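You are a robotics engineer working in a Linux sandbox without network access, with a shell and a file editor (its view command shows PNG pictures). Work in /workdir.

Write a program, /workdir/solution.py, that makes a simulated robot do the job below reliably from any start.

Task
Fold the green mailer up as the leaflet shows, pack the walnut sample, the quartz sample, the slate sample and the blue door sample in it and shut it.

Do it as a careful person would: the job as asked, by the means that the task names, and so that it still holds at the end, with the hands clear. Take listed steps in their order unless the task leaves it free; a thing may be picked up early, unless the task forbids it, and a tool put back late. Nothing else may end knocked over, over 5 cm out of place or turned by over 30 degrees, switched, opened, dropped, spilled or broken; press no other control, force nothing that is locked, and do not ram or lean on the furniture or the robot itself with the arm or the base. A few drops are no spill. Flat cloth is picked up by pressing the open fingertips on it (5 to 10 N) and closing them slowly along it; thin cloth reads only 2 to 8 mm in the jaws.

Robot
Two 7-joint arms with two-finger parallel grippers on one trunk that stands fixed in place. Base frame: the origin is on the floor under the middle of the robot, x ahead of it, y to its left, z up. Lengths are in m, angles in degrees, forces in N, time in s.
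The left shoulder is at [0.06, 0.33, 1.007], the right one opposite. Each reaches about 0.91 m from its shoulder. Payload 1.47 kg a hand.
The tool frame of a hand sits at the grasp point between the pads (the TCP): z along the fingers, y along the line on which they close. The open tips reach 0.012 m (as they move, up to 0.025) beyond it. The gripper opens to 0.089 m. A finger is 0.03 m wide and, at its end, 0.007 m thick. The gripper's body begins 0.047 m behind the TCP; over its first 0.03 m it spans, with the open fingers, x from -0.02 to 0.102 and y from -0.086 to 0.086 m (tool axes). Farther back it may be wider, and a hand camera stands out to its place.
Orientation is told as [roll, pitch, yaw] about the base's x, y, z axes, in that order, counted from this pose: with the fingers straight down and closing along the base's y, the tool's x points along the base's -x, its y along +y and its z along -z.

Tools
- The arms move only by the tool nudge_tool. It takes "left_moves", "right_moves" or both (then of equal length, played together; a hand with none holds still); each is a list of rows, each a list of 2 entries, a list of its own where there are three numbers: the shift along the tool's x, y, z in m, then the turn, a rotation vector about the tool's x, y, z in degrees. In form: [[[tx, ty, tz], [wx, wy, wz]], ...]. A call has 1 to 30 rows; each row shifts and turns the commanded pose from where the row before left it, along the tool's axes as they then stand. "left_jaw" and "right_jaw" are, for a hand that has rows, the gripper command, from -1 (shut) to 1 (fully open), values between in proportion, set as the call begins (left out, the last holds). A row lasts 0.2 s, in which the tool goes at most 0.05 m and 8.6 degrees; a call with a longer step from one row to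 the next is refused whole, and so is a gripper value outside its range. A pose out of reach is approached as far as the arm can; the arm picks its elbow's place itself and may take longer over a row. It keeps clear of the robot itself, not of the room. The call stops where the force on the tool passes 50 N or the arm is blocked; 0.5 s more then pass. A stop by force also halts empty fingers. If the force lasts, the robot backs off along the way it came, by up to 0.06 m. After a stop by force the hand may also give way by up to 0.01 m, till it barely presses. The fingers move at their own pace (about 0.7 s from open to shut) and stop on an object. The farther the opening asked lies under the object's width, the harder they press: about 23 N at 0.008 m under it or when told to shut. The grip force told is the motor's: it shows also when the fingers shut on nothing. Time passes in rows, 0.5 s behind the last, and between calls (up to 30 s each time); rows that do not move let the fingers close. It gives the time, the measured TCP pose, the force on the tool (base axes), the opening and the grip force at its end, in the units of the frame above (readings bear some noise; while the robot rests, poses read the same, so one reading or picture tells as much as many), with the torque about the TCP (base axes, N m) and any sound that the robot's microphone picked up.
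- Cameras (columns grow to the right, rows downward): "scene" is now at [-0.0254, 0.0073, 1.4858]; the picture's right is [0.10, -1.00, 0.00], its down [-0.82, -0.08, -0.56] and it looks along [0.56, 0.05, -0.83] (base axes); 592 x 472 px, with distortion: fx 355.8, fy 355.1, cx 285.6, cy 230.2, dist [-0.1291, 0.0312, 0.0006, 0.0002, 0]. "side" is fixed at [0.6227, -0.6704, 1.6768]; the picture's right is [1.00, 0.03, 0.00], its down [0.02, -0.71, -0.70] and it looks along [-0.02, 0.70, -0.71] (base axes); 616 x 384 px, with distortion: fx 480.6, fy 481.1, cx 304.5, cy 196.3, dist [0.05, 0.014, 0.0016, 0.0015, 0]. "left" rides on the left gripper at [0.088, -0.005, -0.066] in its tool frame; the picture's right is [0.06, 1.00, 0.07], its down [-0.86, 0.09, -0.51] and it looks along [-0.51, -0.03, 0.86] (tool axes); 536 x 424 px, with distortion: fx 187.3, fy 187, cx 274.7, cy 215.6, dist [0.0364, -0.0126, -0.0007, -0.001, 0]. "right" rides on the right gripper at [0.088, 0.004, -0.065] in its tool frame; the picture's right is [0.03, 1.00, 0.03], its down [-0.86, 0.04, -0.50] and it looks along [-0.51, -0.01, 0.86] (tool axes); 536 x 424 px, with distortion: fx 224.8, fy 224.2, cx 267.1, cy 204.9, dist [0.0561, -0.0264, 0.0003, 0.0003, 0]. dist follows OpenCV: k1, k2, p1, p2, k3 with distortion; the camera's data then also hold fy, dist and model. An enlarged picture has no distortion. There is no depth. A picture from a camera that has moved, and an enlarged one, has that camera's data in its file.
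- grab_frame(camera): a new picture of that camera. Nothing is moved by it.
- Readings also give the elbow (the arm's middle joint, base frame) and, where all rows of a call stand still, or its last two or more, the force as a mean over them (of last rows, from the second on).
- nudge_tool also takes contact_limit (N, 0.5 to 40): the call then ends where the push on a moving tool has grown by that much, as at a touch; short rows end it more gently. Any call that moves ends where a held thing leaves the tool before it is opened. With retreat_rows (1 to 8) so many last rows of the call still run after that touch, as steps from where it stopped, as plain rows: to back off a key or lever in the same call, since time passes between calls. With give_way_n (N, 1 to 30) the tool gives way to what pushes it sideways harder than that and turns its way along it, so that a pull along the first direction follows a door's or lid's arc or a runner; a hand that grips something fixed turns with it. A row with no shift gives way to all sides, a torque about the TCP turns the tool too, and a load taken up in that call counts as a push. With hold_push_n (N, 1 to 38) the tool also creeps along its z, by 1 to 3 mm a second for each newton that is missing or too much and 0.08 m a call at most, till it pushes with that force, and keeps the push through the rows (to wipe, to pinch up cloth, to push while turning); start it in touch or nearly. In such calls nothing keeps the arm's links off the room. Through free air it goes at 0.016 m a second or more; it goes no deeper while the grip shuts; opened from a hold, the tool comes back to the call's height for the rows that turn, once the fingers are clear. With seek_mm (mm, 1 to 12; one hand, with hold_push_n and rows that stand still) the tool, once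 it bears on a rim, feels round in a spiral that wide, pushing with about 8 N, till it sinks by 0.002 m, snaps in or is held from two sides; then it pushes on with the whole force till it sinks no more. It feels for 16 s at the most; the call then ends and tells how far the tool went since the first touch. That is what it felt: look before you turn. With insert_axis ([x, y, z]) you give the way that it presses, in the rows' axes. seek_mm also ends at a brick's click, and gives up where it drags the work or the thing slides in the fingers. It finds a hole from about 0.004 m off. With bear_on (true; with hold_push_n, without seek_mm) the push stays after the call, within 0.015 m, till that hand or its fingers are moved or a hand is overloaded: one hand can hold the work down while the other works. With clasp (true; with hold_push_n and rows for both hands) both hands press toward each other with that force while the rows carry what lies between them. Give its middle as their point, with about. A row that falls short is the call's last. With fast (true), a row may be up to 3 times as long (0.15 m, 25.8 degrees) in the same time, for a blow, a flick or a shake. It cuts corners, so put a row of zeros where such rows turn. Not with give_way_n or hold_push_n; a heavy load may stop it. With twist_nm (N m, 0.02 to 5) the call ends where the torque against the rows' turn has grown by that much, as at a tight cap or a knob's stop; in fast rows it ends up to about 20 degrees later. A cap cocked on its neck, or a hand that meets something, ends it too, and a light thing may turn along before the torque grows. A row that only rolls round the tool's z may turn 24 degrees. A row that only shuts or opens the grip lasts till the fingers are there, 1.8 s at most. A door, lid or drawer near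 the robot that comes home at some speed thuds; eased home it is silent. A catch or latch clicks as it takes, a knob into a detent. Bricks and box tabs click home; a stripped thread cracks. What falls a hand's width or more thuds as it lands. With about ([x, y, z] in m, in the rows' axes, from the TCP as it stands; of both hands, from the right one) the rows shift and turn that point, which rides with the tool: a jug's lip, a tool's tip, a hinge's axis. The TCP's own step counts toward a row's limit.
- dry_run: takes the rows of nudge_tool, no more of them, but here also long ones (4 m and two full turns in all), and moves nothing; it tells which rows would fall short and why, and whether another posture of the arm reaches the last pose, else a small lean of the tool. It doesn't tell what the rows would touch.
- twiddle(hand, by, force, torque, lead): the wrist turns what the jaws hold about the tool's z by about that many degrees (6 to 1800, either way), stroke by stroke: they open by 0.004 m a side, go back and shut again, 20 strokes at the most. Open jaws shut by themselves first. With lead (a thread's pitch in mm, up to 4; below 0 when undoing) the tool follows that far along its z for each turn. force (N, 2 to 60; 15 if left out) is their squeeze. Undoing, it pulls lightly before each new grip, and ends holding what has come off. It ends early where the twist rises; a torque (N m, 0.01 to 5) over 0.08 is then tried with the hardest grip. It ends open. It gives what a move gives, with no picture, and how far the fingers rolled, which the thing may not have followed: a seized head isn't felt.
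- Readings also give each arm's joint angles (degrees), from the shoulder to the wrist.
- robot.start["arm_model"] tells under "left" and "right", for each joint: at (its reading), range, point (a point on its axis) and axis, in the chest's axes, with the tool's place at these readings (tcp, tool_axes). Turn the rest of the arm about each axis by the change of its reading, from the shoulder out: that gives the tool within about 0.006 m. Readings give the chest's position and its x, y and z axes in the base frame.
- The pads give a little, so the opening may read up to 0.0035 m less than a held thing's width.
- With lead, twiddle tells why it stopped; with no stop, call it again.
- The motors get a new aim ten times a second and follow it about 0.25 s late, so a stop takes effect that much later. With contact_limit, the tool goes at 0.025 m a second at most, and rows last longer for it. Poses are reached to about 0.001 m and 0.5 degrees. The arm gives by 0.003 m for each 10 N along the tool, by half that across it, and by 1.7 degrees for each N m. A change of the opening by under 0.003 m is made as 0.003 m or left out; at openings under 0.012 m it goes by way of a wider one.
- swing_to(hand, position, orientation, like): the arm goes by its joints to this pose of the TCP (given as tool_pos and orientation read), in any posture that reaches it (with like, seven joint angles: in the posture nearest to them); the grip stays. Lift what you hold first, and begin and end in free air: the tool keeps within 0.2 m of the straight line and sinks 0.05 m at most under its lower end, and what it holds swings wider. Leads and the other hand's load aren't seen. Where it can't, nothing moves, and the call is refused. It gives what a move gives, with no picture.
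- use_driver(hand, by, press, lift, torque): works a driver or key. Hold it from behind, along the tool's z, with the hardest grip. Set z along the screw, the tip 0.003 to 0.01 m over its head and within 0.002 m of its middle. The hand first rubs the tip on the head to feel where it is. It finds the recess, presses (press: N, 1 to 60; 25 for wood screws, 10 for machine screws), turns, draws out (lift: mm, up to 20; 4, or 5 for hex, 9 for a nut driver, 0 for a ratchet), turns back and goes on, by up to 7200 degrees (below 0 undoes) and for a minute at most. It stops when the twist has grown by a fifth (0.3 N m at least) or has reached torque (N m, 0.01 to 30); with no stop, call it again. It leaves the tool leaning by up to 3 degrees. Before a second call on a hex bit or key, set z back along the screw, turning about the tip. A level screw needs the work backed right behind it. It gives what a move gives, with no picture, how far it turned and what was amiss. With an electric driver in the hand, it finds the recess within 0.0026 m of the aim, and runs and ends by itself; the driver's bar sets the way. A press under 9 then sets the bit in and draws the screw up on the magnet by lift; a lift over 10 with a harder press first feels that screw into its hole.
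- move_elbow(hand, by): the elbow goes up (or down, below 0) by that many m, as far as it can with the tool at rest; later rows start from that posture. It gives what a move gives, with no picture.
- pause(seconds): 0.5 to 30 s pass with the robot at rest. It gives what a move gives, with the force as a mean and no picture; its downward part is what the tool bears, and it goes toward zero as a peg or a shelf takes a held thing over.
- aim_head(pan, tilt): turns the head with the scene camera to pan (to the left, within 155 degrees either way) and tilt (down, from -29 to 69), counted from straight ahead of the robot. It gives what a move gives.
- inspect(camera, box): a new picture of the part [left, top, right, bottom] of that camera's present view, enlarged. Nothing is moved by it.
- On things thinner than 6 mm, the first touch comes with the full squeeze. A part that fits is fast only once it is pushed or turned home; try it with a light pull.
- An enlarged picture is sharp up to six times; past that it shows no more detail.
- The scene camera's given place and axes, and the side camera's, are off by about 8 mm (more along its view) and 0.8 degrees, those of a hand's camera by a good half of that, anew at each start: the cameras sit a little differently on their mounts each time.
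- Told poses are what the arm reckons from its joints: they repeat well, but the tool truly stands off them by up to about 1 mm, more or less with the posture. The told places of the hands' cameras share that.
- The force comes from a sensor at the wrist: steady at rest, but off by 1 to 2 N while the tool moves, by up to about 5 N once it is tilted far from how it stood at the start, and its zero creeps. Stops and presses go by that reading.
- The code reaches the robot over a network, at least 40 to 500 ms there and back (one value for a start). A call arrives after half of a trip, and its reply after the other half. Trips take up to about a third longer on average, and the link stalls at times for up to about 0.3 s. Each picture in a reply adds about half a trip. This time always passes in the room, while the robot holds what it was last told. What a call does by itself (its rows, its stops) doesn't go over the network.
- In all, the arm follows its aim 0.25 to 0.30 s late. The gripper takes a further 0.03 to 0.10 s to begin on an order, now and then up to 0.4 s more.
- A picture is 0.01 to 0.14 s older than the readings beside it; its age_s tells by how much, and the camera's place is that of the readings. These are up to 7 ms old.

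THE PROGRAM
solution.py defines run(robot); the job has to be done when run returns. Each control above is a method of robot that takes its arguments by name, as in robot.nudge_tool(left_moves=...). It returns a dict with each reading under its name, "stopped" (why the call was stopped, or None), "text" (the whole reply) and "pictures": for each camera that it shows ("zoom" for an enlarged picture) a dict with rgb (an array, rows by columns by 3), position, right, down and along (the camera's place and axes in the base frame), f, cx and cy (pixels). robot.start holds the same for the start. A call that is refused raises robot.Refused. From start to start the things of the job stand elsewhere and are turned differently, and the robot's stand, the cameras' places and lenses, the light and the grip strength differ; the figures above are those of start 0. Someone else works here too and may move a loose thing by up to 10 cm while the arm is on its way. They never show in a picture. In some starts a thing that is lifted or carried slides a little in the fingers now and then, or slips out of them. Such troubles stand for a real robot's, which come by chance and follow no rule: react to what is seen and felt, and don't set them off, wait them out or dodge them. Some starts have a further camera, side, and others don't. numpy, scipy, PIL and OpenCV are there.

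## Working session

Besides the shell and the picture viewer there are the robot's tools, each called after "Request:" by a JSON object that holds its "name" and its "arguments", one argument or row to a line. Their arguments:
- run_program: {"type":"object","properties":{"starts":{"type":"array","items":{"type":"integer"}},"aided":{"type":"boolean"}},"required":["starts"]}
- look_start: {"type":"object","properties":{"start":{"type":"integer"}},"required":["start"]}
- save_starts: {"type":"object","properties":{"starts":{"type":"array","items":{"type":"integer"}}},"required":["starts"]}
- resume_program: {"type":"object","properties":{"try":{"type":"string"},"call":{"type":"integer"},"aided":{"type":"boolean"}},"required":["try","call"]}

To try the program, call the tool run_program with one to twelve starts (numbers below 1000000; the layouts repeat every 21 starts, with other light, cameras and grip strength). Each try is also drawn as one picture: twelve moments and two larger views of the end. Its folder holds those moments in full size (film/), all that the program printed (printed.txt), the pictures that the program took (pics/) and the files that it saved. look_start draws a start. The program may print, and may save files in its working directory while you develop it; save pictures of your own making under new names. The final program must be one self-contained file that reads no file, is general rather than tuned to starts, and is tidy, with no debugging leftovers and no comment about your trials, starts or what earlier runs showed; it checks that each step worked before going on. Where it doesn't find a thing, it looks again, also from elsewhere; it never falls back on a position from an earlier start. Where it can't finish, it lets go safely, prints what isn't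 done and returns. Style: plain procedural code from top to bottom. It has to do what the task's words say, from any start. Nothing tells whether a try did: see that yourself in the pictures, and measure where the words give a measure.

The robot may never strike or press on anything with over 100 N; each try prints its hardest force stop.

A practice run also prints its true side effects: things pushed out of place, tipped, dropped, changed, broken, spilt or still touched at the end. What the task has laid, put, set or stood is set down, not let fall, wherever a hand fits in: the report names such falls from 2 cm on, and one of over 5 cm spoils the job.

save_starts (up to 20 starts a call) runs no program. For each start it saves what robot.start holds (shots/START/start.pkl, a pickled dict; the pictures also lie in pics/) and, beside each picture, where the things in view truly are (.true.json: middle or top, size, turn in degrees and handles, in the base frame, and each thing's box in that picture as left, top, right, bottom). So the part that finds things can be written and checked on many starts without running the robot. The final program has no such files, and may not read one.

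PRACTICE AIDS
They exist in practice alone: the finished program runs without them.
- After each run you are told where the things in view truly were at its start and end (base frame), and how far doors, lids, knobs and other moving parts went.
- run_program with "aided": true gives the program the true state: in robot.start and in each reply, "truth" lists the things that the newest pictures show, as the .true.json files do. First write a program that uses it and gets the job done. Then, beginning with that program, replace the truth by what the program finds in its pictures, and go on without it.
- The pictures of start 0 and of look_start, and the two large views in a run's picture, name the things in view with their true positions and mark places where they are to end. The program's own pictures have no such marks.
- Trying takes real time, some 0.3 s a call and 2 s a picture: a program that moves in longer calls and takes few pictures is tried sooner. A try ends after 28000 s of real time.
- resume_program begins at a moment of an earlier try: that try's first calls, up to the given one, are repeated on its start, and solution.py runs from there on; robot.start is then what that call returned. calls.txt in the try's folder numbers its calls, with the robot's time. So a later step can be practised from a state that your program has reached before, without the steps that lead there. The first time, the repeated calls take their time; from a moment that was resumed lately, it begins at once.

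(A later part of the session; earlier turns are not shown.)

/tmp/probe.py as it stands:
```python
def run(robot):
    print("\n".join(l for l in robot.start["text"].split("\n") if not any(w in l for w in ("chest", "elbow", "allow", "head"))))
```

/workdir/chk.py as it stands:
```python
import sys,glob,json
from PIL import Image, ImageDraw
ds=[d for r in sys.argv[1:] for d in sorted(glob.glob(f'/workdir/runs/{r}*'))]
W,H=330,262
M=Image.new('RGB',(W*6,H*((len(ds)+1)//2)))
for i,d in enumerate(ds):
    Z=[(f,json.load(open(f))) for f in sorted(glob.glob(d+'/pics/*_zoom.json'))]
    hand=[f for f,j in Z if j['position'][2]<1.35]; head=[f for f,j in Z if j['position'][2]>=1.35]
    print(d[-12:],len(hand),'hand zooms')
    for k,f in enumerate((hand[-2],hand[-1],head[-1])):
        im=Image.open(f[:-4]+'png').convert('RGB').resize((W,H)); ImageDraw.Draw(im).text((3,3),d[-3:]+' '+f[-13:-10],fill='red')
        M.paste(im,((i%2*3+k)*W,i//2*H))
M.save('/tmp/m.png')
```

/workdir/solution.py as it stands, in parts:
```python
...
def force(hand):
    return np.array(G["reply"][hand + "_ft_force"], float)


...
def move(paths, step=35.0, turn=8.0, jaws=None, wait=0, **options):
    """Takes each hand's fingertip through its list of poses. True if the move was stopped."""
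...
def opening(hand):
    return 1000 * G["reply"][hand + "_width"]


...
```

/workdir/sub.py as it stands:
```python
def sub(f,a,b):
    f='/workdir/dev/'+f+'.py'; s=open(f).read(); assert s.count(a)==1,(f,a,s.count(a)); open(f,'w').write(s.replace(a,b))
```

Request:
{"name": "resume_program", "arguments": {
  "try": "110_start674",
  "call": 48
}}

```text
start 674: the program ran to its end; ended at 98 s after 0 calls; force stops 0; side effects: none; picture: runs/115_start674/film.png
truly, at the start (base frame, m): green mailer middle [0.56, -0.015, 0.749], turned -8.0 degrees; walnut sample middle [0.838, -0.192, 0.756], turned 51.0 degrees; green mailer inside top [0.56, -0.011, 0.751], turned -8.0 degrees; quartz sample middle [0.595, 0.378, 0.756], turned 135.0 degrees; slate sample middle [0.56, -0.297, 0.756], turned 52.0 degrees; blue door sample middle [0.524, 0.455, 0.756], turned 29.0 degrees; green mailer left lid wing middle [0.475, 0.158, 0.749], turned to 0.0 degrees (shut 90.0, open 0.0); green mailer tuck flap middle [0.593, 0.217, 0.749], turned to -0.0 degrees (shut 90.0, open 0.0); green mailer lid middle [0.582, 0.143, 0.749], turned to -0.0 degrees (shut 90.0, open 0.0); green mailer left back ear middle [0.455, 0.08, 0.749], turned to 0.0 degrees (shut 90.0, open 0.0); green mailer left front ear middle [0.432, -0.077, 0.749], turned to -0.0 degrees (shut 90.0, open 0.0); green mailer front wall middle [0.548, -0.094, 0.749], turned to 0.0 degrees (shut 90.0, open 0.0); green mailer back wall middle [0.571, 0.065, 0.749], turned to -0.0 degrees (shut 90.0, open 0.0); green mailer left outer wall middle [0.433, 0.003, 0.749], turned to -0.0 degrees (shut 90.0, open 0.0); green mailer left wall top middle [0.401, 0.008, 0.749], turned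 to -0.0 degrees (shut 90.0, open 0.0); green mailer left inner wall middle [0.37, 0.012, 0.749], turned to -0.0 degrees (shut 90.0, open 0.0)
truly, at the end (base frame, m): green mailer middle [0.56, -0.015, 0.749], turned -8.0 degrees; walnut sample middle [0.838, -0.192, 0.756], turned 51.0 degrees; green mailer inside top [0.56, -0.011, 0.751], turned -8.0 degrees; quartz sample middle [0.595, 0.378, 0.756], turned 135.0 degrees; slate sample middle [0.56, -0.297, 0.756], turned 52.0 degrees; blue door sample middle [0.464, 0.422, 0.756], turned 30.0 degrees; green mailer tuck flap middle [0.593, 0.217, 0.75], turned to -0.0 degrees (shut 90.0, open 0.0); green mailer left lid wing middle [0.476, 0.158, 0.75], turned to 0.0 degrees (shut 90.0, open 0.0); green mailer lid middle [0.582, 0.143, 0.75], turned to 0.0 degrees (shut 90.0, open 0.0); green mailer left back ear middle [0.455, 0.08, 0.75], turned to 0.0 degrees (shut 90.0, open 0.0); green mailer right lid wing middle [0.69, 0.128, 0.75], turned to 0.0 degrees (shut 90.0, open 0.0); green mailer back wall middle [0.571, 0.065, 0.749], turned to -0.0 degrees (shut 90.0, open 0.0); green mailer left wall top middle [0.402, 0.008, 0.75], turned to -0.0 degrees (shut 90.0, open 0.0); green mailer left outer wall middle [0.434, 0.003, 0.75], turned to 0.0 degrees (shut 90.0, open 0.0); green mailer left inner wall middle [0.37, 0.012, 0.75], turned to -0.0 degrees (shut 90.0, open 0.0); green mailer right back ear middle [0.687, 0.046, 0.75], turned to 0.0 degrees (shut 90.0, open 0.0)
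truly, parts that move: green mailer left lid wing turns from 90 (shut) to 0 (open) degrees: 0 at the start, 0 to 0 on the way, 0 at the end; green mailer tuck flap turns from 90 (shut) to 0 (open) degrees: -0 at the start, -0 to -0 on the way, -0 at the end; green mailer lid turns from 90 (shut) to 0 (open) degrees: -0 at the start, -0 to -0 on the way, 0 at the end; green mailer left back ear turns from 90 (shut) to 0 (open) degrees: 0 at the start, 0 to 0 on the way, 0 at the end; green mailer left front ear turns from 90 (shut) to 0 (open) degrees: -0 at the start, -0 to -0 on the way, -0 at the end; green mailer front wall turns from 90 (shut) to 0 (open) degrees: 0 at the start, 0 to 0 on the way, 0 at the end; green mailer back wall turns from 90 (shut) to 0 (open) degrees: -0 at the start, -0 to -0 on the way, -0 at the end; green mailer left outer wall turns from 90 (shut) to 0 (open) degrees: -0 at the start, -0 to -0 on the way, 0 at the end
time_s: 98.4
left_tool_pos: [0.4672, 0.4204, 0.7976]
left_orientation: [-0.1, -0.1, 119.9]
left_ft_force: [-0.1, 0.0, 0.3]
left_mean force: [0.03, 0.12, 0.11]
left_moment: [-0.01, -0.01, 0.01]
left_width: 0.086
left_grasp_force: 0.1
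left_joint angles: [-12.2, 7.5, -0.3, 139.8, -0.1, 32.6, -72.4]
right_tool_pos: [0.3399, -0.5201, 1.0111]
right_orientation: [-0.2, -0.1, 109.7]
right_ft_force: [0.1, -0.3, -0.1]
right_mean force: [-0.03, -0.38, -0.01]
right_moment: [0.05, 0.02, 0.0]
right_width: 0.0889
right_grasp_force: 0.0
right_joint angles: [-34.3, -27.2, 0.0, 135.4, 0.2, 71.8, 35.9]
stops so far: 1, the hardest at 50 N
```

```bash
cd /workdir && cp solution.py /tmp/probe.py; cp final_109.py solution.py && echo restored
```

```text
restored
```

View /tmp/m674.png

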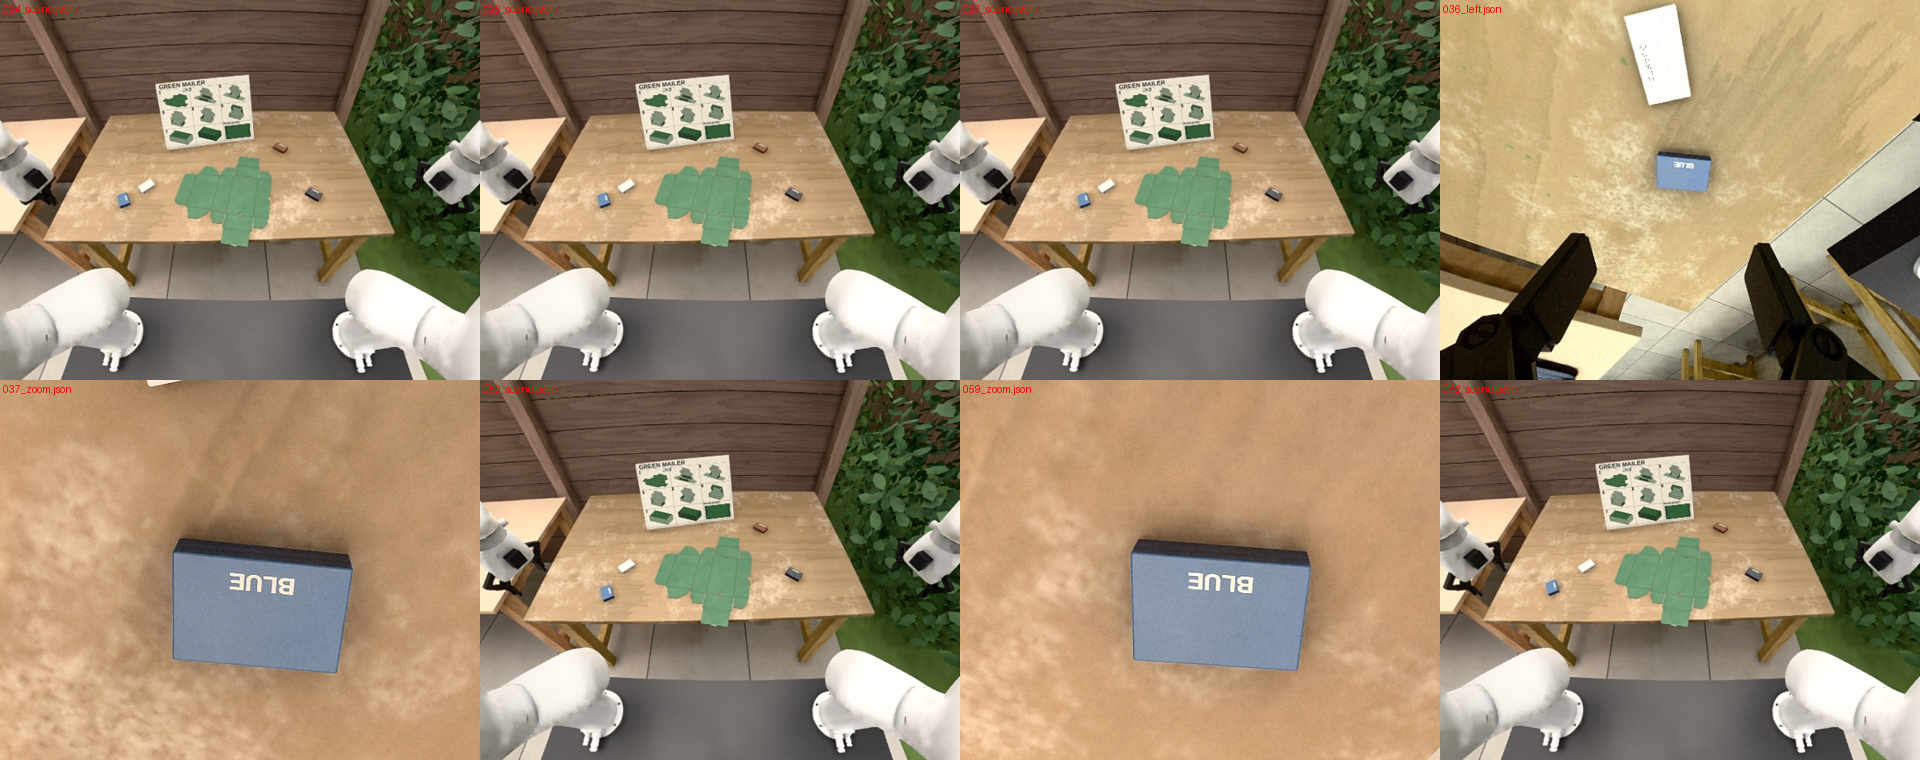

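```bash
cd /workdir && cp /tmp/probe.py solution.py
```

```text
(no output)
```

Request:
{"name": "resume_program", "arguments": {
  "try": "110_start674",
  "call": 32
}}

```text
start 674: the program ran to its end; ended at 67 s after 0 calls; force stops 0; side effects: blue chip is still touched; picture: runs/116_start674/film.png
truly, at the start (base frame, m): green mailer middle [0.56, -0.015, 0.749], turned -8.0 degrees; walnut sample middle [0.838, -0.192, 0.756], turned 51.0 degrees; green mailer inside top [0.56, -0.011, 0.751], turned -8.0 degrees; quartz sample middle [0.595, 0.378, 0.756], turned 135.0 degrees; slate sample middle [0.56, -0.297, 0.756], turned 52.0 degrees; blue door sample middle [0.524, 0.455, 0.756], turned 29.0 degrees; green mailer left lid wing middle [0.475, 0.158, 0.749], turned to 0.0 degrees (shut 90.0, open 0.0); green mailer tuck flap middle [0.593, 0.217, 0.749], turned to -0.0 degrees (shut 90.0, open 0.0); green mailer lid middle [0.582, 0.143, 0.749], turned to -0.0 degrees (shut 90.0, open 0.0); green mailer left back ear middle [0.455, 0.08, 0.749], turned to 0.0 degrees (shut 90.0, open 0.0); green mailer left front ear middle [0.432, -0.077, 0.749], turned to -0.0 degrees (shut 90.0, open 0.0); green mailer front wall middle [0.548, -0.094, 0.749], turned to 0.0 degrees (shut 90.0, open 0.0); green mailer back wall middle [0.571, 0.065, 0.749], turned to -0.0 degrees (shut 90.0, open 0.0); green mailer left outer wall middle [0.433, 0.003, 0.749], turned to -0.0 degrees (shut 90.0, open 0.0); green mailer left wall top middle [0.401, 0.008, 0.749], turned to -0.0 degrees (shut 90.0, open 0.0); green mailer left inner wall middle [0.37, 0.012, 0.749], turned to -0.0 degrees (shut 90.0, open 0.0)
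truly, at the end (base frame, m): green mailer middle [0.56, -0.015, 0.749], turned -8.0 degrees; walnut sample middle [0.838, -0.192, 0.756], turned 51.0 degrees; green mailer inside top [0.56, -0.011, 0.751], turned -8.0 degrees; quartz sample middle [0.595, 0.378, 0.756], turned 135.0 degrees; slate sample middle [0.56, -0.297, 0.756], turned 52.0 degrees; blue door sample middle [0.461, 0.42, 0.756], turned 30.0 degrees; green mailer tuck flap middle [0.593, 0.217, 0.75], turned to -0.0 degrees (shut 90.0, open 0.0); green mailer left lid wing middle [0.476, 0.158, 0.75], turned to 0.0 degrees (shut 90.0, open 0.0); green mailer lid middle [0.582, 0.143, 0.75], turned to 0.0 degrees (shut 90.0, open 0.0); green mailer right lid wing middle [0.69, 0.128, 0.75], turned to 0.0 degrees (shut 90.0, open 0.0); green mailer left back ear middle [0.455, 0.08, 0.75], turned to 0.0 degrees (shut 90.0, open 0.0); green mailer back wall middle [0.571, 0.065, 0.749], turned to -0.0 degrees (shut 90.0, open 0.0); green mailer right back ear middle [0.687, 0.046, 0.75], turned to 0.0 degrees (shut 90.0, open 0.0)
truly, parts that move: green mailer left lid wing turns from 90 (shut) to 0 (open) degrees: 0 at the start, 0 to 0 on the way, 0 at the end; green mailer tuck flap turns from 90 (shut) to 0 (open) degrees: -0 at the start, -0 to -0 on the way, -0 at the end; green mailer lid turns from 90 (shut) to 0 (open) degrees: -0 at the start, -0 to -0 on the way, 0 at the end; green mailer left back ear turns from 90 (shut) to 0 (open) degrees: 0 at the start, 0 to 0 on the way, 0 at the end; green mailer left front ear turns from 90 (shut) to 0 (open) degrees: -0 at the start, -0 to -0 on the way, 0 at the end; green mailer front wall turns from 90 (shut) to 0 (open) degrees: 0 at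 the start, 0 to 0 on the way, -0 at the end; green mailer back wall turns from 90 (shut) to 0 (open) degrees: -0 at the start, -0 to -0 on the way, -0 at the end; green mailer left outer wall turns from 90 (shut) to 0 (open) degrees: -0 at the start, -0 to -0 on the way, 0 at the end
time_s: 67.3
left_tool_pos: [0.5282, 0.4536, 0.7776]
left_orientation: [0.0, 0.0, 119.9]
left_ft_force: [-1.3, 0.1, 4.5]
left_moment: [-0.1, 0.13, -0.01]
left_width: 0.0864
left_grasp_force: 2.3
left_joint angles: [-17.2, 20.4, 2.3, 125.3, -1.4, 34.3, -74.0]
right_tool_pos: [0.34, -0.5203, 1.0112]
right_orientation: [-0.2, -0.1, 109.7]
right_ft_force: [-0.1, -0.3, -0.3]
right_moment: [0.03, -0.01, 0.01]
right_width: 0.0889
right_grasp_force: 0.0
right_joint angles: [-34.3, -27.2, 0.0, 135.4, 0.2, 71.8, 35.9]
```

Request:
{"name": "resume_program", "arguments": {
  "try": "110_start674",
  "call": 33
}}

```text
start 674: the program ran to its end; ended at 68 s after 0 calls; force stops 1, the hardest at 50 N; side effects: blue chip is still touched; picture: runs/117_start674/film.png
truly, at the start (base frame, m): green mailer middle [0.56, -0.015, 0.749], turned -8.0 degrees; walnut sample middle [0.838, -0.192, 0.756], turned 51.0 degrees; green mailer inside top [0.56, -0.011, 0.751], turned -8.0 degrees; quartz sample middle [0.595, 0.378, 0.756], turned 135.0 degrees; slate sample middle [0.56, -0.297, 0.756], turned 52.0 degrees; blue door sample middle [0.524, 0.455, 0.756], turned 29.0 degrees; green mailer left lid wing middle [0.475, 0.158, 0.749], turned to 0.0 degrees (shut 90.0, open 0.0); green mailer tuck flap middle [0.593, 0.217, 0.749], turned to -0.0 degrees (shut 90.0, open 0.0); green mailer lid middle [0.582, 0.143, 0.749], turned to -0.0 degrees (shut 90.0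, open 0.0); green mailer left back ear middle [0.455, 0.08, 0.749], turned to 0.0 degrees (shut 90.0, open 0.0); green mailer left front ear middle [0.432, -0.077, 0.749], turned to -0.0 degrees (shut 90.0, open 0.0); green mailer front wall middle [0.548, -0.094, 0.749], turned to 0.0 degrees (shut 90.0, open 0.0); green mailer back wall middle [0.571, 0.065, 0.749], turned to -0.0 degrees (shut 90.0, open 0.0); green mailer left outer wall middle [0.433, 0.003, 0.749], turned to -0.0 degrees (shut 90.0, open 0.0); green mailer left wall top middle [0.401, 0.008, 0.749], turned to -0.0 degrees (shut 90.0, open 0.0); green mailer left inner wall middle [0.37, 0.012, 0.749], turned to -0.0 degrees (shut 90.0, open 0.0)
truly, at the end (base frame, m): green mailer middle [0.56, -0.015, 0.749], turned -8.0 degrees; walnut sample middle [0.838, -0.192, 0.756], turned 51.0 degrees; green mailer inside top [0.56, -0.011, 0.751], turned -8.0 degrees; quartz sample middle [0.595, 0.378, 0.756], turned 135.0 degrees; slate sample middle [0.56, -0.297, 0.756], turned 52.0 degrees; blue door sample middle [0.464, 0.422, 0.759], turned 30.0 degrees; green mailer tuck flap middle [0.593, 0.217, 0.75], turned to -0.0 degrees (shut 90.0, open 0.0); green mailer left lid wing middle [0.476, 0.158, 0.75], turned to 0.0 degrees (shut 90.0, open 0.0); green mailer lid middle [0.582, 0.143, 0.75], turned to 0.0 degrees (shut 90.0, open 0.0); green mailer right lid wing middle [0.69, 0.128, 0.75], turned to 0.0 degrees (shut 90.0, open 0.0); green mailer left back ear middle [0.455, 0.08, 0.75], turned to 0.0 degrees (shut 90.0, open 0.0); green mailer back wall middle [0.571, 0.065, 0.749], turned to -0.0 degrees (shut 90.0, open 0.0); green mailer right back ear middle [0.687, 0.046, 0.75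], turned to 0.0 degrees (shut 90.0, open 0.0)
truly, parts that move: green mailer left lid wing turns from 90 (shut) to 0 (open) degrees: 0 at the start, 0 to 0 on the way, 0 at the end; green mailer tuck flap turns from 90 (shut) to 0 (open) degrees: -0 at the start, -0 to -0 on the way, -0 at the end; green mailer lid turns from 90 (shut) to 0 (open) degrees: -0 at the start, -0 to -0 on the way, 0 at the end; green mailer left back ear turns from 90 (shut) to 0 (open) degrees: 0 at the start, 0 to 0 on the way, 0 at the end; green mailer left front ear turns from 90 (shut) to 0 (open) degrees: -0 at the start, -0 to -0 on the way, -0 at the end; green mailer front wall turns from 90 (shut) to 0 (open) degrees: 0 at the start, 0 to 0 on the way, 0 at the end; green mailer back wall turns from 90 (shut) to 0 (open) degrees: -0 at the start, -0 to -0 on the way, -0 at the end; green mailer left outer wall turns from 90 (shut) to 0 (open) degrees: -0 at the start, -0 to -0 on the way, -0 at the end
time_s: 68.4
left_tool_pos: [0.5279, 0.4539, 0.7781]
left_orientation: [0.5, 0.1, 119.8]
left_ft_force: [-0.6, -0.4, 1.3]
left_mean force: [-1.32, 0.06, 6.65]
left_moment: [0.02, 0.04, 0.0]
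left_width: 0.0554
left_grasp_force: 0.3
left_joint angles: [-17.3, 20.5, 2.4, 124.9, -1.2, 35.2, -74.3]
right_tool_pos: [0.3399, -0.5201, 1.0111]
right_orientation: [-0.2, -0.1, 109.7]
right_ft_force: [0.0, -0.1, -0.5]
right_mean force: [-0.14, -0.3, -0.32]
right_moment: [0.01, 0.0, 0.0]
right_width: 0.0889
right_grasp_force: 0.0
right_joint angles: [-34.3, -27.2, 0.0, 135.4, 0.2, 71.8, 35.9]
stops so far: 1, the hardest at 50 N
stopped in row 1 (left hand): the force on the tool passed its limit at 50 N (the readings are from after the stop); the commanded pose is now the measured one
```

```bash
cd /workdir && cp final_109.py solution.py && echo restored
```

```text
restored
```

```bash
cd /workdir && grep -n "point + 22 \* UP" -A 8 dev/prep.py
```

```text
268:    if not move({hand: (point + 22 * UP, axes)}, step=20, jaws={hand: width + 26}, wait=2):
269-        if not move({hand: (point, axes)}, step=5, contact_limit=5):
270-            move({hand: (point, axes)}, jaws={hand: width - 15})
271-            if abs(opening(hand) - width + 1) < 4:
272-                return place, heading
273-    move({hand: G["aim"][hand]}, jaws={hand: width + 26})
274-    move({hand: [shifted(hand, [0, 0, 25]), hover]}, step=20)
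275-    return None
276-
```

```bash
cd /workdir && python3 - <<'E'
from sub import sub
sub('prep','''        if not move({hand: (point, axes)}, step=5, contact_limit=5):
            move({hand: (point, axes)}, jaws={hand: width - 15})
            if abs(opening(hand) - width + 1) < 4:
                return place, heading
''','''        free = force(hand)[2]
        landed = move({hand: (point, axes)}, step=5, contact_limit=5) or force(hand)[2] > free + 2.5
        if not landed and not move({hand: (point, axes)}, jaws={hand: width - 15}) and abs(opening(hand) - width + 1) < 4:
            return place, heading
''')
E
./fin && diff final_109.py solution.py; cp solution.py final_118.py; cp -r dev dev_118
```

```text
undefined set() unused {'run'}
1648 lines; longest 160
802,805c802,805
<         if not move({hand: (point, axes)}, step=5, contact_limit=5):
<             move({hand: (point, axes)}, jaws={hand: width - 15})
<             if abs(opening(hand) - width + 1) < 4:
<                 return place, heading
---
>         free = force(hand)[2]
>         landed = move({hand: (point, axes)}, step=5, contact_limit=5) or force(hand)[2] > free + 2.5
>         if not landed and not move({hand: (point, axes)}, jaws={hand: width - 15}) and abs(opening(hand) - width + 1) < 4:
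>             return place, heading
```

Request:
{"name": "run_program", "arguments": {
  "starts": [679,680,681,682,683,684,685]
}}

```text
start 679: the program ran to its end; ended at 1138 s after 462 calls; force stops 0; side effects: none; picture: runs/118_start679/film.png
truly, at the start (base frame, m): green mailer middle [0.547, -0.014, 0.732], turned -110.0 degrees; walnut sample middle [0.731, 0.196, 0.738], turned -104.0 degrees; green mailer inside top [0.551, -0.015, 0.733], turned -110.0 degrees; quartz sample middle [0.574, -0.445, 0.738], turned 146.0 degrees; slate sample middle [0.601, 0.264, 0.738], turned 131.0 degrees; blue door sample middle [0.703, -0.287, 0.738], turned 167.0 degrees; green mailer right inner wall middle [0.482, -0.193, 0.732], turned to 0.0 degrees (shut 90.0, open 0.0); green mailer right wall top middle [0.492, -0.164, 0.732], turned to -0.0 degrees (shut 90.0, open 0.0); green mailer right outer wall middle [0.503, -0.133, 0.732], turned to -0.0 degrees (shut 90.0, open 0.0); green mailer right back ear middle [0.581, -0.151, 0.732], turned to 0.0 degrees (shut 90.0, open 0.0); green mailer right front ear middle [0.433, -0.097, 0.732], turned to -0.0 degrees (shut 90.0, open 0.0); green mailer left front ear middle [0.513, 0.124, 0.732], turned to -0.0 degrees (shut 90.0, open 0.0); green mailer front wall middle [0.472, 0.014, 0.732], turned to 0.0 degrees (shut 90.0, open 0.0); green mailer right lid wing middle [0.66, -0.17, 0.732], turned to 0.0 degrees (shut 90.0, open 0.0); green mailer left outer wall middle [0.591, 0.106, 0.732], turned to -0.0 degrees (shut 90.0, open 0.0); green mailer left wall top middle [0.602, 0.137, 0.732], turned to -0.0 degrees (shut 90.0, open 0.0)
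truly, at the end (base frame, m): green mailer middle [0.578, -0.017, 0.732], turned -88.0 degrees; walnut sample middle [0.559, -0.054, 0.741], turned 92.0 degrees; green mailer inside top [0.582, -0.017, 0.733], turned -88.0 degrees; quartz sample middle [0.557, 0.016, 0.741], turned -88.0 degrees; slate sample middle [0.607, -0.055, 0.741], turned -88.0 degrees; blue door sample middle [0.605, 0.018, 0.741], turned -88.0 degrees
truly, parts that move: green mailer right inner wall turns from 90 (shut) to 0 (open) degrees: 0 at the start, 0 to 108.8 on the way, 85.2 at the end; green mailer right wall top turns from 90 (shut) to 0 (open) degrees: -0 at the start, -0 to 98.1 on the way, 94 at the end; green mailer right outer wall turns from 90 (shut) to 0 (open) degrees: -0 at the start, -0 to 90.5 on the way, 89.5 at the end; green mailer right back ear turns from 90 (shut) to 0 (open) degrees: 0 at the start, -23.8 to 144.1 on the way, 89.5 at the end; green mailer right front ear turns from 90 (shut) to 0 (open) degrees: -0 at the start, -27.4 to 146.1 on the way, 89.4 at the end; green mailer left front ear turns from 90 (shut) to 0 (open) degrees: -0 at the start, -27.4 to 146.8 on the way, 89.4 at the end; green mailer front wall turns from 90 (shut) to 0 (open) degrees: 0 at the start, -2.4 to 146.3 on the way, 89.1 at the end; green mailer right lid wing turns from 90 (shut) to 0 (open) degrees: 0 at the start, 0 to 153.8 on the way, 90.6 at the end
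The mailer is folded, packed and shut.

start 680: the program ran to its end; ended at 1104 s after 464 calls; force stops 0; side effects: none; picture: runs/118_start680/film.png
truly, at the start (base frame, m): green mailer middle [0.58, -0.156, 0.733], turned 89.0 degrees; walnut sample middle [0.553, -0.402, 0.74], turned 164.0 degrees; green mailer inside top [0.576, -0.156, 0.735], turned 89.0 degrees; quartz sample middle [0.779, 0.012, 0.74], turned 54.0 degrees; slate sample middle [0.623, 0.154, 0.74], turned -24.0 degrees; blue door sample middle [0.428, -0.337, 0.74], turned 89.0 degrees; green mailer left lid wing middle [0.418, -0.262, 0.733], turned to 0.0 degrees (shut 90.0, open 0.0); green mailer right inner wall middle [0.582, 0.035, 0.733], turned to 0.0 degrees (shut 90.0, open 0.0); green mailer right back ear middle [0.502, -0.038, 0.733], turned to 0.0 degrees (shut 90.0, open 0.0); green mailer right lid wing middle [0.421, -0.046, 0.733], turned to 0.0 degrees (shut 90.0, open 0.0); green mailer right wall top middle [0.582, 0.003, 0.733], turned to -0.0 degrees (shut 90.0, open 0.0); green mailer lid middle [0.42, -0.154, 0.733], turned to -0.0 degrees (shut 90.0, open 0.0); green mailer tuck flap middle [0.345, -0.153, 0.733], turned to -0.0 degrees (shut 90.0, open 0.0); green mailer left back ear middle [0.499, -0.273, 0.733], turned to 0.0 degrees (shut 90.0, open 0.0); green mailer right outer wall middle [0.581, -0.029, 0.733], turned to -0.0 degrees (shut 90.0, open 0.0); green mailer back wall middle [0.499, -0.155, 0.733], turned to -0.0 degrees (shut 90.0, open 0.0)
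truly, at the end (base frame, m): green mailer middle [0.562, -0.027, 0.733], turned -92.0 degrees; walnut sample middle [0.54, -0.063, 0.743], turned -92.0 degrees; green mailer inside top [0.566, -0.027, 0.735], turned -92.0 degrees; quartz sample middle [0.544, 0.007, 0.743], turned -92.0 degrees; slate sample middle [0.588, -0.067, 0.743], turned -92.0 degrees; blue door sample middle [0.589, 0.006, 0.743], turned -93.0 degrees
truly, parts that move: green mailer left lid wing turns from 90 (shut) to 0 (open) degrees: 0 at the start, 0 to 159.8 on the way, 94.6 at the end; green mailer right inner wall turns from 90 (shut) to 0 (open) degrees: 0 at the start, 0 to 108.8 on the way, 85.3 at the end; green mailer right back ear turns from 90 (shut) to 0 (open) degrees: 0 at the start, -22.1 to 141.8 on the way, 89.5 at the end; green mailer right lid wing turns from 90 (shut) to 0 (open) degrees: 0 at the start, 0 to 148.8 on the way, 88.9 at the end; green mailer right wall top turns from 90 (shut) to 0 (open) degrees: -0 at the start, -0 to 94 on the way, 94 at the end; green mailer lid turns from 90 (shut) to 0 (open) degrees: -0 at the start, -6.6 to 91.4 on the way, 91.4 at the end; green mailer tuck flap turns from 90 (shut) to 0 (open) degrees: -0 at the start, -0 to 118.6 on the way, 88.1 at the end; green mailer left back ear turns from 90 (shut) to 0 (open) degrees: 0 at the start, -22.1 to 142.5 on the way, 89.5 at the end
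The mailer is folded, packed and shut.

start 681: the program ran to its end; ended at 1272 s after 487 calls; force stops 0; side effects: none; picture: runs/118_start681/film.png
truly, at the start (base frame, m): green mailer middle [0.632, 0.17, 0.742], turned 158.0 degrees; walnut sample middle [0.524, 0.528, 0.748], turned 81.0 degrees; green mailer inside top [0.631, 0.166, 0.743], turned 158.0 degrees; quartz sample middle [0.747, 0.432, 0.748], turned 106.0 degrees; slate sample middle [0.639, -0.107, 0.748], turned -96.0 degrees; blue door sample middle [0.511, -0.184, 0.748], turned 121.0 degrees; green mailer tuck flap middle [0.544, -0.048, 0.742], turned to -0.0 degrees (shut 90.0, open 0.0); green mailer right lid wing middle [0.472, 0.062, 0.742], turned to 0.0 degrees (shut 90.0, open 0.0); green mailer lid middle [0.572, 0.022, 0.742], turned to -0.0 degrees (shut 90.0, open 0.0); green mailer right back ear middle [0.494, 0.14, 0.742], turned to 0.0 degrees (shut 90.0, open 0.0); green mailer back wall middle [0.602, 0.095, 0.742], turned to -0.0 degrees (shut 90.0, open 0.0); green mailer left lid wing middle [0.672, -0.019, 0.742], turned to 0.0 degrees (shut 90.0, open 0.0); green mailer right front ear middle [0.553, 0.287, 0.742], turned to -0.0 degrees (shut 90.0, open 0.0); green mailer right inner wall middle [0.455, 0.241, 0.742], turned to -0.0 degrees (shut 90.0, open 0.0); green mailer right outer wall middle [0.514, 0.217, 0.742], turned to -0.0 degrees (shut 90.0, open 0.0); green mailer right wall top middle [0.484, 0.23, 0.742], turned to -0.0 degrees (shut 90.0, open 0.0)
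truly, at the end (base frame, m): green mailer middle [0.515, 0.044, 0.742], turned -89.0 degrees; walnut sample middle [0.496, 0.079, 0.751], turned -90.0 degrees; green mailer inside top [0.519, 0.044, 0.743], turned -89.0 degrees; quartz sample middle [0.497, 0.006, 0.751], turned -89.0 degrees; slate sample middle [0.542, 0.081, 0.751], turned -89.0 degrees; blue door sample middle [0.543, 0.006, 0.751], turned -88.0 degrees
truly, parts that move: green mailer tuck flap turns from 90 (shut) to 0 (open) degrees: -0 at the start, -0.5 to 131.1 on the way, 88.1 at the end; green mailer right lid wing turns from 90 (shut) to 0 (open) degrees: 0 at the start, 0 to 153.8 on the way, 91.1 at the end; green mailer lid turns from 90 (shut) to 0 (open) degrees: -0 at the start, -6.8 to 91.5 on the way, 91.5 at the end; green mailer right back ear turns from 90 (shut) to 0 (open) degrees: 0 at the start, -26.4 to 144 on the way, 89.5 at the end; green mailer back wall turns from 90 (shut) to 0 (open) degrees: -0 at the start, -0.1 to 147.5 on the way, 91.2 at the end; green mailer left lid wing turns from 90 (shut) to 0 (open) degrees: 0 at the start, 0 to 157.8 on the way, 93.3 at the end; green mailer right front ear turns from 90 (shut) to 0 (open) degrees: -0 at the start, -26.9 to 145.8 on the way, 89.4 at the end; green mailer right inner wall turns from 90 (shut) to 0 (open) degrees: -0 at the start, -0 to 108.6 on the way, 85.2 at the end
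The mailer is folded, packed and shut.

start 682: the program ran to its end; ended at 1068 s after 461 calls; force stops 0; side effects: none; picture: runs/118_start682/film.png
truly, at the start (base frame, m): green mailer middle [0.571, -0.088, 0.739], turned -73.0 degrees; walnut sample middle [0.437, -0.343, 0.745], turned -51.0 degrees; green mailer inside top [0.575, -0.087, 0.74], turned -73.0 degrees; quartz sample middle [0.613, 0.23, 0.745], turned 135.0 degrees; slate sample middle [0.603, -0.383, 0.745], turned 25.0 degrees; blue door sample middle [0.432, 0.218, 0.745], turned -130.0 degrees; green mailer right front ear middle [0.529, -0.224, 0.739], turned to -0.0 degrees (shut 90.0, open 0.0); green mailer left front ear middle [0.461, 0.001, 0.739], turned to -0.0 degrees (shut 90.0, open 0.0); green mailer right inner wall middle [0.627, -0.271, 0.739], turned to -0.0 degrees (shut 90.0, open 0.0); green mailer right wall top middle [0.617, -0.241, 0.739], turned to -0.0 degrees (shut 90.0, open 0.0); green mailer left inner wall middle [0.515, 0.095, 0.739], turned to -0.0 degrees (shut 90.0, open 0.0); green mailer left wall top middle [0.524, 0.065, 0.739], turned to -0.0 degrees (shut 90.0, open 0.0); green mailer right outer wall middle [0.608, -0.21, 0.739], turned to -0.0 degrees (shut 90.0, open 0.0); green mailer left outer wall middle [0.533, 0.034, 0.739], turned to -0.0 degrees (shut 90.0, open 0.0); green mailer front wall middle [0.494, -0.112, 0.739], turned to 0.0 degrees (shut 90.0, open 0.0); green mailer left back ear middle [0.612, 0.047, 0.739], turned to 0.0 degrees (shut 90.0, open 0.0)
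truly, at the end (base frame, m): green mailer middle [0.52, -0.024, 0.739], turned -94.0 degrees; walnut sample middle [0.499, -0.059, 0.748], turned 85.0 degrees; green mailer inside top [0.524, -0.025, 0.74], turned -94.0 degrees; quartz sample middle [0.544, -0.064, 0.748], turned -94.0 degrees; slate sample middle [0.552, 0.007, 0.748], turned -94.0 degrees; blue door sample middle [0.503, 0.012, 0.748], turned 86.0 degrees
truly, parts that move: green mailer right front ear turns from 90 (shut) to 0 (open) degrees: -0 at the start, -37 to 146 on the way, 89.4 at the end; green mailer left front ear turns from 90 (shut) to 0 (open) degrees: -0 at the start, -37 to 145.2 on the way, 89.4 at the end; green mailer right inner wall turns from 90 (shut) to 0 (open) degrees: -0 at the start, -0 to 108.7 on the way, 85.2 at the end; green mailer right wall top turns from 90 (shut) to 0 (open) degrees: -0 at the start, -0 to 98.2 on the way, 94.1 at the end; green mailer left inner wall turns from 90 (shut) to 0 (open) degrees: -0 at the start, -0 to 108.7 on the way, 85.2 at the end; green mailer left wall top turns from 90 (shut) to 0 (open) degrees: -0 at the start, -0 to 99.7 on the way, 94 at the end; green mailer right outer wall turns from 90 (shut) to 0 (open) degrees: -0 at the start, -0 to 90.8 on the way, 89.5 at the end; green mailer left outer wall turns from 90 (shut) to 0 (open) degrees: -0 at the start, -0 to 90.5 on the way, 89.5 at the end
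The mailer is folded, packed and shut.

start 683: the program ran to its end; ended at 996 s after 446 calls; force stops 0; side effects: none; picture: runs/118_start683/film.png
truly, at the start (base frame, m): green mailer middle [0.514, 0.102, 0.734], turned -87.0 degrees; walnut sample middle [0.736, -0.105, 0.741], turned -29.0 degrees; green mailer inside top [0.518, 0.102, 0.736], turned -87.0 degrees; quartz sample middle [0.418, 0.344, 0.741], turned -162.0 degrees; slate sample middle [0.575, 0.34, 0.741], turned 99.0 degrees; blue door sample middle [0.489, -0.212, 0.741], turned 164.0 degrees; green mailer left inner wall middle [0.505, 0.293, 0.734], turned to -0.0 degrees (shut 90.0, open 0.0); green mailer left wall top middle [0.507, 0.261, 0.734], turned to -0.0 degrees (shut 90.0, open 0.0); green mailer left front ear middle [0.43, 0.215, 0.734], turned to -0.0 degrees (shut 90.0, open 0.0); green mailer left outer wall middle [0.508, 0.229, 0.734], turned to -0.0 degrees (shut 90.0, open 0.0); green mailer right inner wall middle [0.524, -0.089, 0.734], turned to -0.0 degrees (shut 90.0, open 0.0); green mailer left back ear middle [0.588, 0.223, 0.734], turned to 0.0 degrees (shut 90.0, open 0.0); green mailer right wall top middle [0.522, -0.058, 0.734], turned to -0.0 degrees (shut 90.0, open 0.0); green mailer right front ear middle [0.441, -0.019, 0.734], turned to -0.0 degrees (shut 90.0, open 0.0); green mailer right outer wall middle [0.521, -0.026, 0.734], turned to -0.0 degrees (shut 90.0, open 0.0); green mailer front wall middle [0.434, 0.098, 0.734], turned to 0.0 degrees (shut 90.0, open 0.0)
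truly, at the end (base frame, m): green mailer middle [0.518, 0.004, 0.734], turned -92.0 degrees; walnut sample middle [0.542, -0.034, 0.744], turned -92.0 degrees; green mailer inside top [0.522, 0.004, 0.736], turned -92.0 degrees; quartz sample middle [0.499, 0.041, 0.744], turned 88.0 degrees; slate sample middle [0.496, -0.029, 0.744], turned -92.0 degrees; blue door sample middle [0.547, 0.039, 0.744], turned -92.0 degrees
truly, parts that move: green mailer left inner wall turns from 90 (shut) to 0 (open) degrees: -0 at the start, -0 to 109 on the way, 85.2 at the end; green mailer left wall top turns from 90 (shut) to 0 (open) degrees: -0 at the start, -0 to 98.9 on the way, 94 at the end; green mailer left front ear turns from 90 (shut) to 0 (open) degrees: -0 at the start, -27.9 to 143.7 on the way, 89.4 at the end; green mailer left outer wall turns from 90 (shut) to 0 (open) degrees: -0 at the start, -0.1 to 90.5 on the way, 89.5 at the end; green mailer right inner wall turns from 90 (shut) to 0 (open) degrees: -0 at the start, -0 to 109 on the way, 85.3 at the end; green mailer left back ear turns from 90 (shut) to 0 (open) degrees: 0 at the start, -24.7 to 142.5 on the way, 89.5 at the end; green mailer right wall top turns from 90 (shut) to 0 (open) degrees: -0 at the start, -0 to 97.6 on the way, 94 at the end; green mailer right front ear turns from 90 (shut) to 0 (open) degrees: -0 at the start, -27.9 to 148.3 on the way, 89.4 at the end
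The mailer is folded, packed and shut.

start 684: the program ran to its end; ended at 1080 s after 446 calls; force stops 0; side effects: none; picture: runs/118_start684/film.png
truly, at the start (base frame, m): green mailer middle [0.603, 0.04, 0.74], turned -129.0 degrees; walnut sample middle [0.579, 0.403, 0.746], turned 38.0 degrees; green mailer inside top [0.606, 0.037, 0.741], turned -129.0 degrees; quartz sample middle [0.786, 0.252, 0.746], turned -148.0 degrees; slate sample middle [0.651, -0.249, 0.746], turned -125.0 degrees; blue door sample middle [0.594, -0.349, 0.746], turned -121.0 degrees; green mailer right inner wall middle [0.484, -0.109, 0.74], turned to 0.0 degrees (shut 90.0, open 0.0); green mailer right wall top middle [0.503, -0.085, 0.74], turned to -0.0 degrees (shut 90.0, open 0.0); green mailer right outer wall middle [0.524, -0.06, 0.74], turned to -0.0 degrees (shut 90.0, open 0.0); green mailer right front ear middle [0.468, -0.002, 0.74], turned to -0.0 degrees (shut 90.0, open 0.0); green mailer right back ear middle [0.592, -0.101, 0.74], turned to 0.0 degrees (shut 90.0, open 0.0); green mailer right lid wing middle [0.66, -0.144, 0.74], turned to 0.0 degrees (shut 90.0, open 0.0); green mailer front wall middle [0.541, 0.09, 0.74], turned to 0.0 degrees (shut 90.0, open 0.0); green mailer left front ear middle [0.615, 0.181, 0.74], turned to -0.0 degrees (shut 90.0, open 0.0); green mailer back wall middle [0.666, -0.011, 0.74], turned to -0.0 degrees (shut 90.0, open 0.0); green mailer lid middle [0.728, -0.06, 0.74], turned to -0.0 degrees (shut 90.0, open 0.0)
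truly, at the end (base frame, m): green mailer middle [0.589, 0.004, 0.74], turned -91.0 degrees; walnut sample middle [0.618, 0.038, 0.749], turned -91.0 degrees; green mailer inside top [0.593, 0.004, 0.741], turned -91.0 degrees; quartz sample middle [0.614, -0.033, 0.749], turned -91.0 degrees; slate sample middle [0.571, 0.039, 0.749], turned 89.0 degrees; blue door sample middle [0.57, -0.031, 0.749], turned -91.0 degrees
truly, parts that move: green mailer right inner wall turns from 90 (shut) to 0 (open) degrees: 0 at the start, 0 to 108.9 on the way, 85.4 at the end; green mailer right wall top turns from 90 (shut) to 0 (open) degrees: -0 at the start, -0 to 94 on the way, 93.9 at the end; green mailer right outer wall turns from 90 (shut) to 0 (open) degrees: -0 at the start, -0 to 90.6 on the way, 89.5 at the end; green mailer right front ear turns from 90 (shut) to 0 (open) degrees: -0 at the start, -27.9 to 143.5 on the way, 89.4 at the end; green mailer right back ear turns from 90 (shut) to 0 (open) degrees: 0 at the start, -19.6 to 139.1 on the way, 89.5 at the end; green mailer right lid wing turns from 90 (shut) to 0 (open) degrees: 0 at the start, 0 to 150.8 on the way, 88.9 at the end; green mailer front wall turns from 90 (shut) to 0 (open) degrees: 0 at the start, -2.5 to 146.6 on the way, 89.2 at the end; green mailer left front ear turns from 90 (shut) to 0 (open) degrees: -0 at the start, -27.9 to 149 on the way, 89.4 at the end
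The mailer is folded, packed and shut.

start 685: the program ran to its end; ended at 1067 s after 456 calls; force stops 0; side effects: none; picture: runs/118_start685/film.png
truly, at the start (base frame, m): green mailer middle [0.575, 0.228, 0.749], turned 98.0 degrees; walnut sample middle [0.755, -0.049, 0.755], turned 48.0 degrees; green mailer inside top [0.571, 0.228, 0.75], turned 98.0 degrees; quartz sample middle [0.578, 0.502, 0.755], turned 12.0 degrees; slate sample middle [0.45, 0.521, 0.755], turned -23.0 degrees; blue door sample middle [0.827, 0.033, 0.755], turned 110.0 degrees; green mailer right lid wing middle [0.401, 0.313, 0.749], turned to 0.0 degrees (shut 90.0, open 0.0); green mailer right back ear middle [0.48, 0.333, 0.749], turned to 0.0 degrees (shut 90.0, open 0.0); green mailer right outer wall middle [0.557, 0.354, 0.749], turned to -0.0 degrees (shut 90.0, open 0.0); green mailer right wall top middle [0.552, 0.386, 0.749], turned to -0.0 degrees (shut 90.0, open 0.0); green mailer right inner wall middle [0.547, 0.418, 0.749], turned to -0.0 degrees (shut 90.0, open 0.0); green mailer lid middle [0.417, 0.206, 0.749], turned to -0.0 degrees (shut 90.0, open 0.0); green mailer back wall middle [0.495, 0.217, 0.749], turned to -0.0 degrees (shut 90.0, open 0.0); green mailer tuck flap middle [0.342, 0.195, 0.749], turned to -0.0 degrees (shut 90.0, open 0.0); green mailer right front ear middle [0.636, 0.356, 0.749], turned to -0.0 degrees (shut 90.0, open 0.0); green mailer front wall middle [0.654, 0.24, 0.749], turned to 0.0 degrees (shut 90.0, open 0.0)
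truly, at the end (base frame, m): green mailer middle [0.581, 0.02, 0.749], turned -94.0 degrees; walnut sample middle [0.606, -0.015, 0.758], turned 86.0 degrees; green mailer inside top [0.585, 0.02, 0.75], turned -94.0 degrees; quartz sample middle [0.558, -0.013, 0.758], turned -94.0 degrees; slate sample middle [0.563, 0.057, 0.758], turned 85.0 degrees; blue door sample middle [0.61, 0.054, 0.758], turned 86.0 degrees
truly, parts that move: green mailer right lid wing turns from 90 (shut) to 0 (open) degrees: 0 at the start, 0 to 151.4 on the way, 89 at the end; green mailer right back ear turns from 90 (shut) to 0 (open) degrees: 0 at the start, -23.7 to 141.9 on the way, 89.5 at the end; green mailer right outer wall turns from 90 (shut) to 0 (open) degrees: -0 at the start, -0 to 91.2 on the way, 89.5 at the end; green mailer right wall top turns from 90 (shut) to 0 (open) degrees: -0 at the start, -0 to 97 on the way, 93.9 at the end; green mailer right inner wall turns from 90 (shut) to 0 (open) degrees: -0 at the start, -0 to 109.2 on the way, 85.4 at the end; green mailer lid turns from 90 (shut) to 0 (open) degrees: -0 at the start, -6.4 to 91.5 on the way, 91.5 at the end; green mailer back wall turns from 90 (shut) to 0 (open) degrees: -0 at the start, -0.1 to 146.6 on the way, 91.2 at the end; green mailer tuck flap turns from 90 (shut) to 0 (open) degrees: -0 at the start, -1.4 to 117.9 on the way, 88.1 at the end
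The mailer is folded, packed and shut.
```

```bash
cd /workdir && python3 chk.py 118
```

```text
118_start679 22 hand zooms
118_start680 21 hand zooms
118_start681 22 hand zooms
118_start682 22 hand zooms
118_start683 21 hand zooms
118_start684 21 hand zooms
118_start685 20 hand zooms
```

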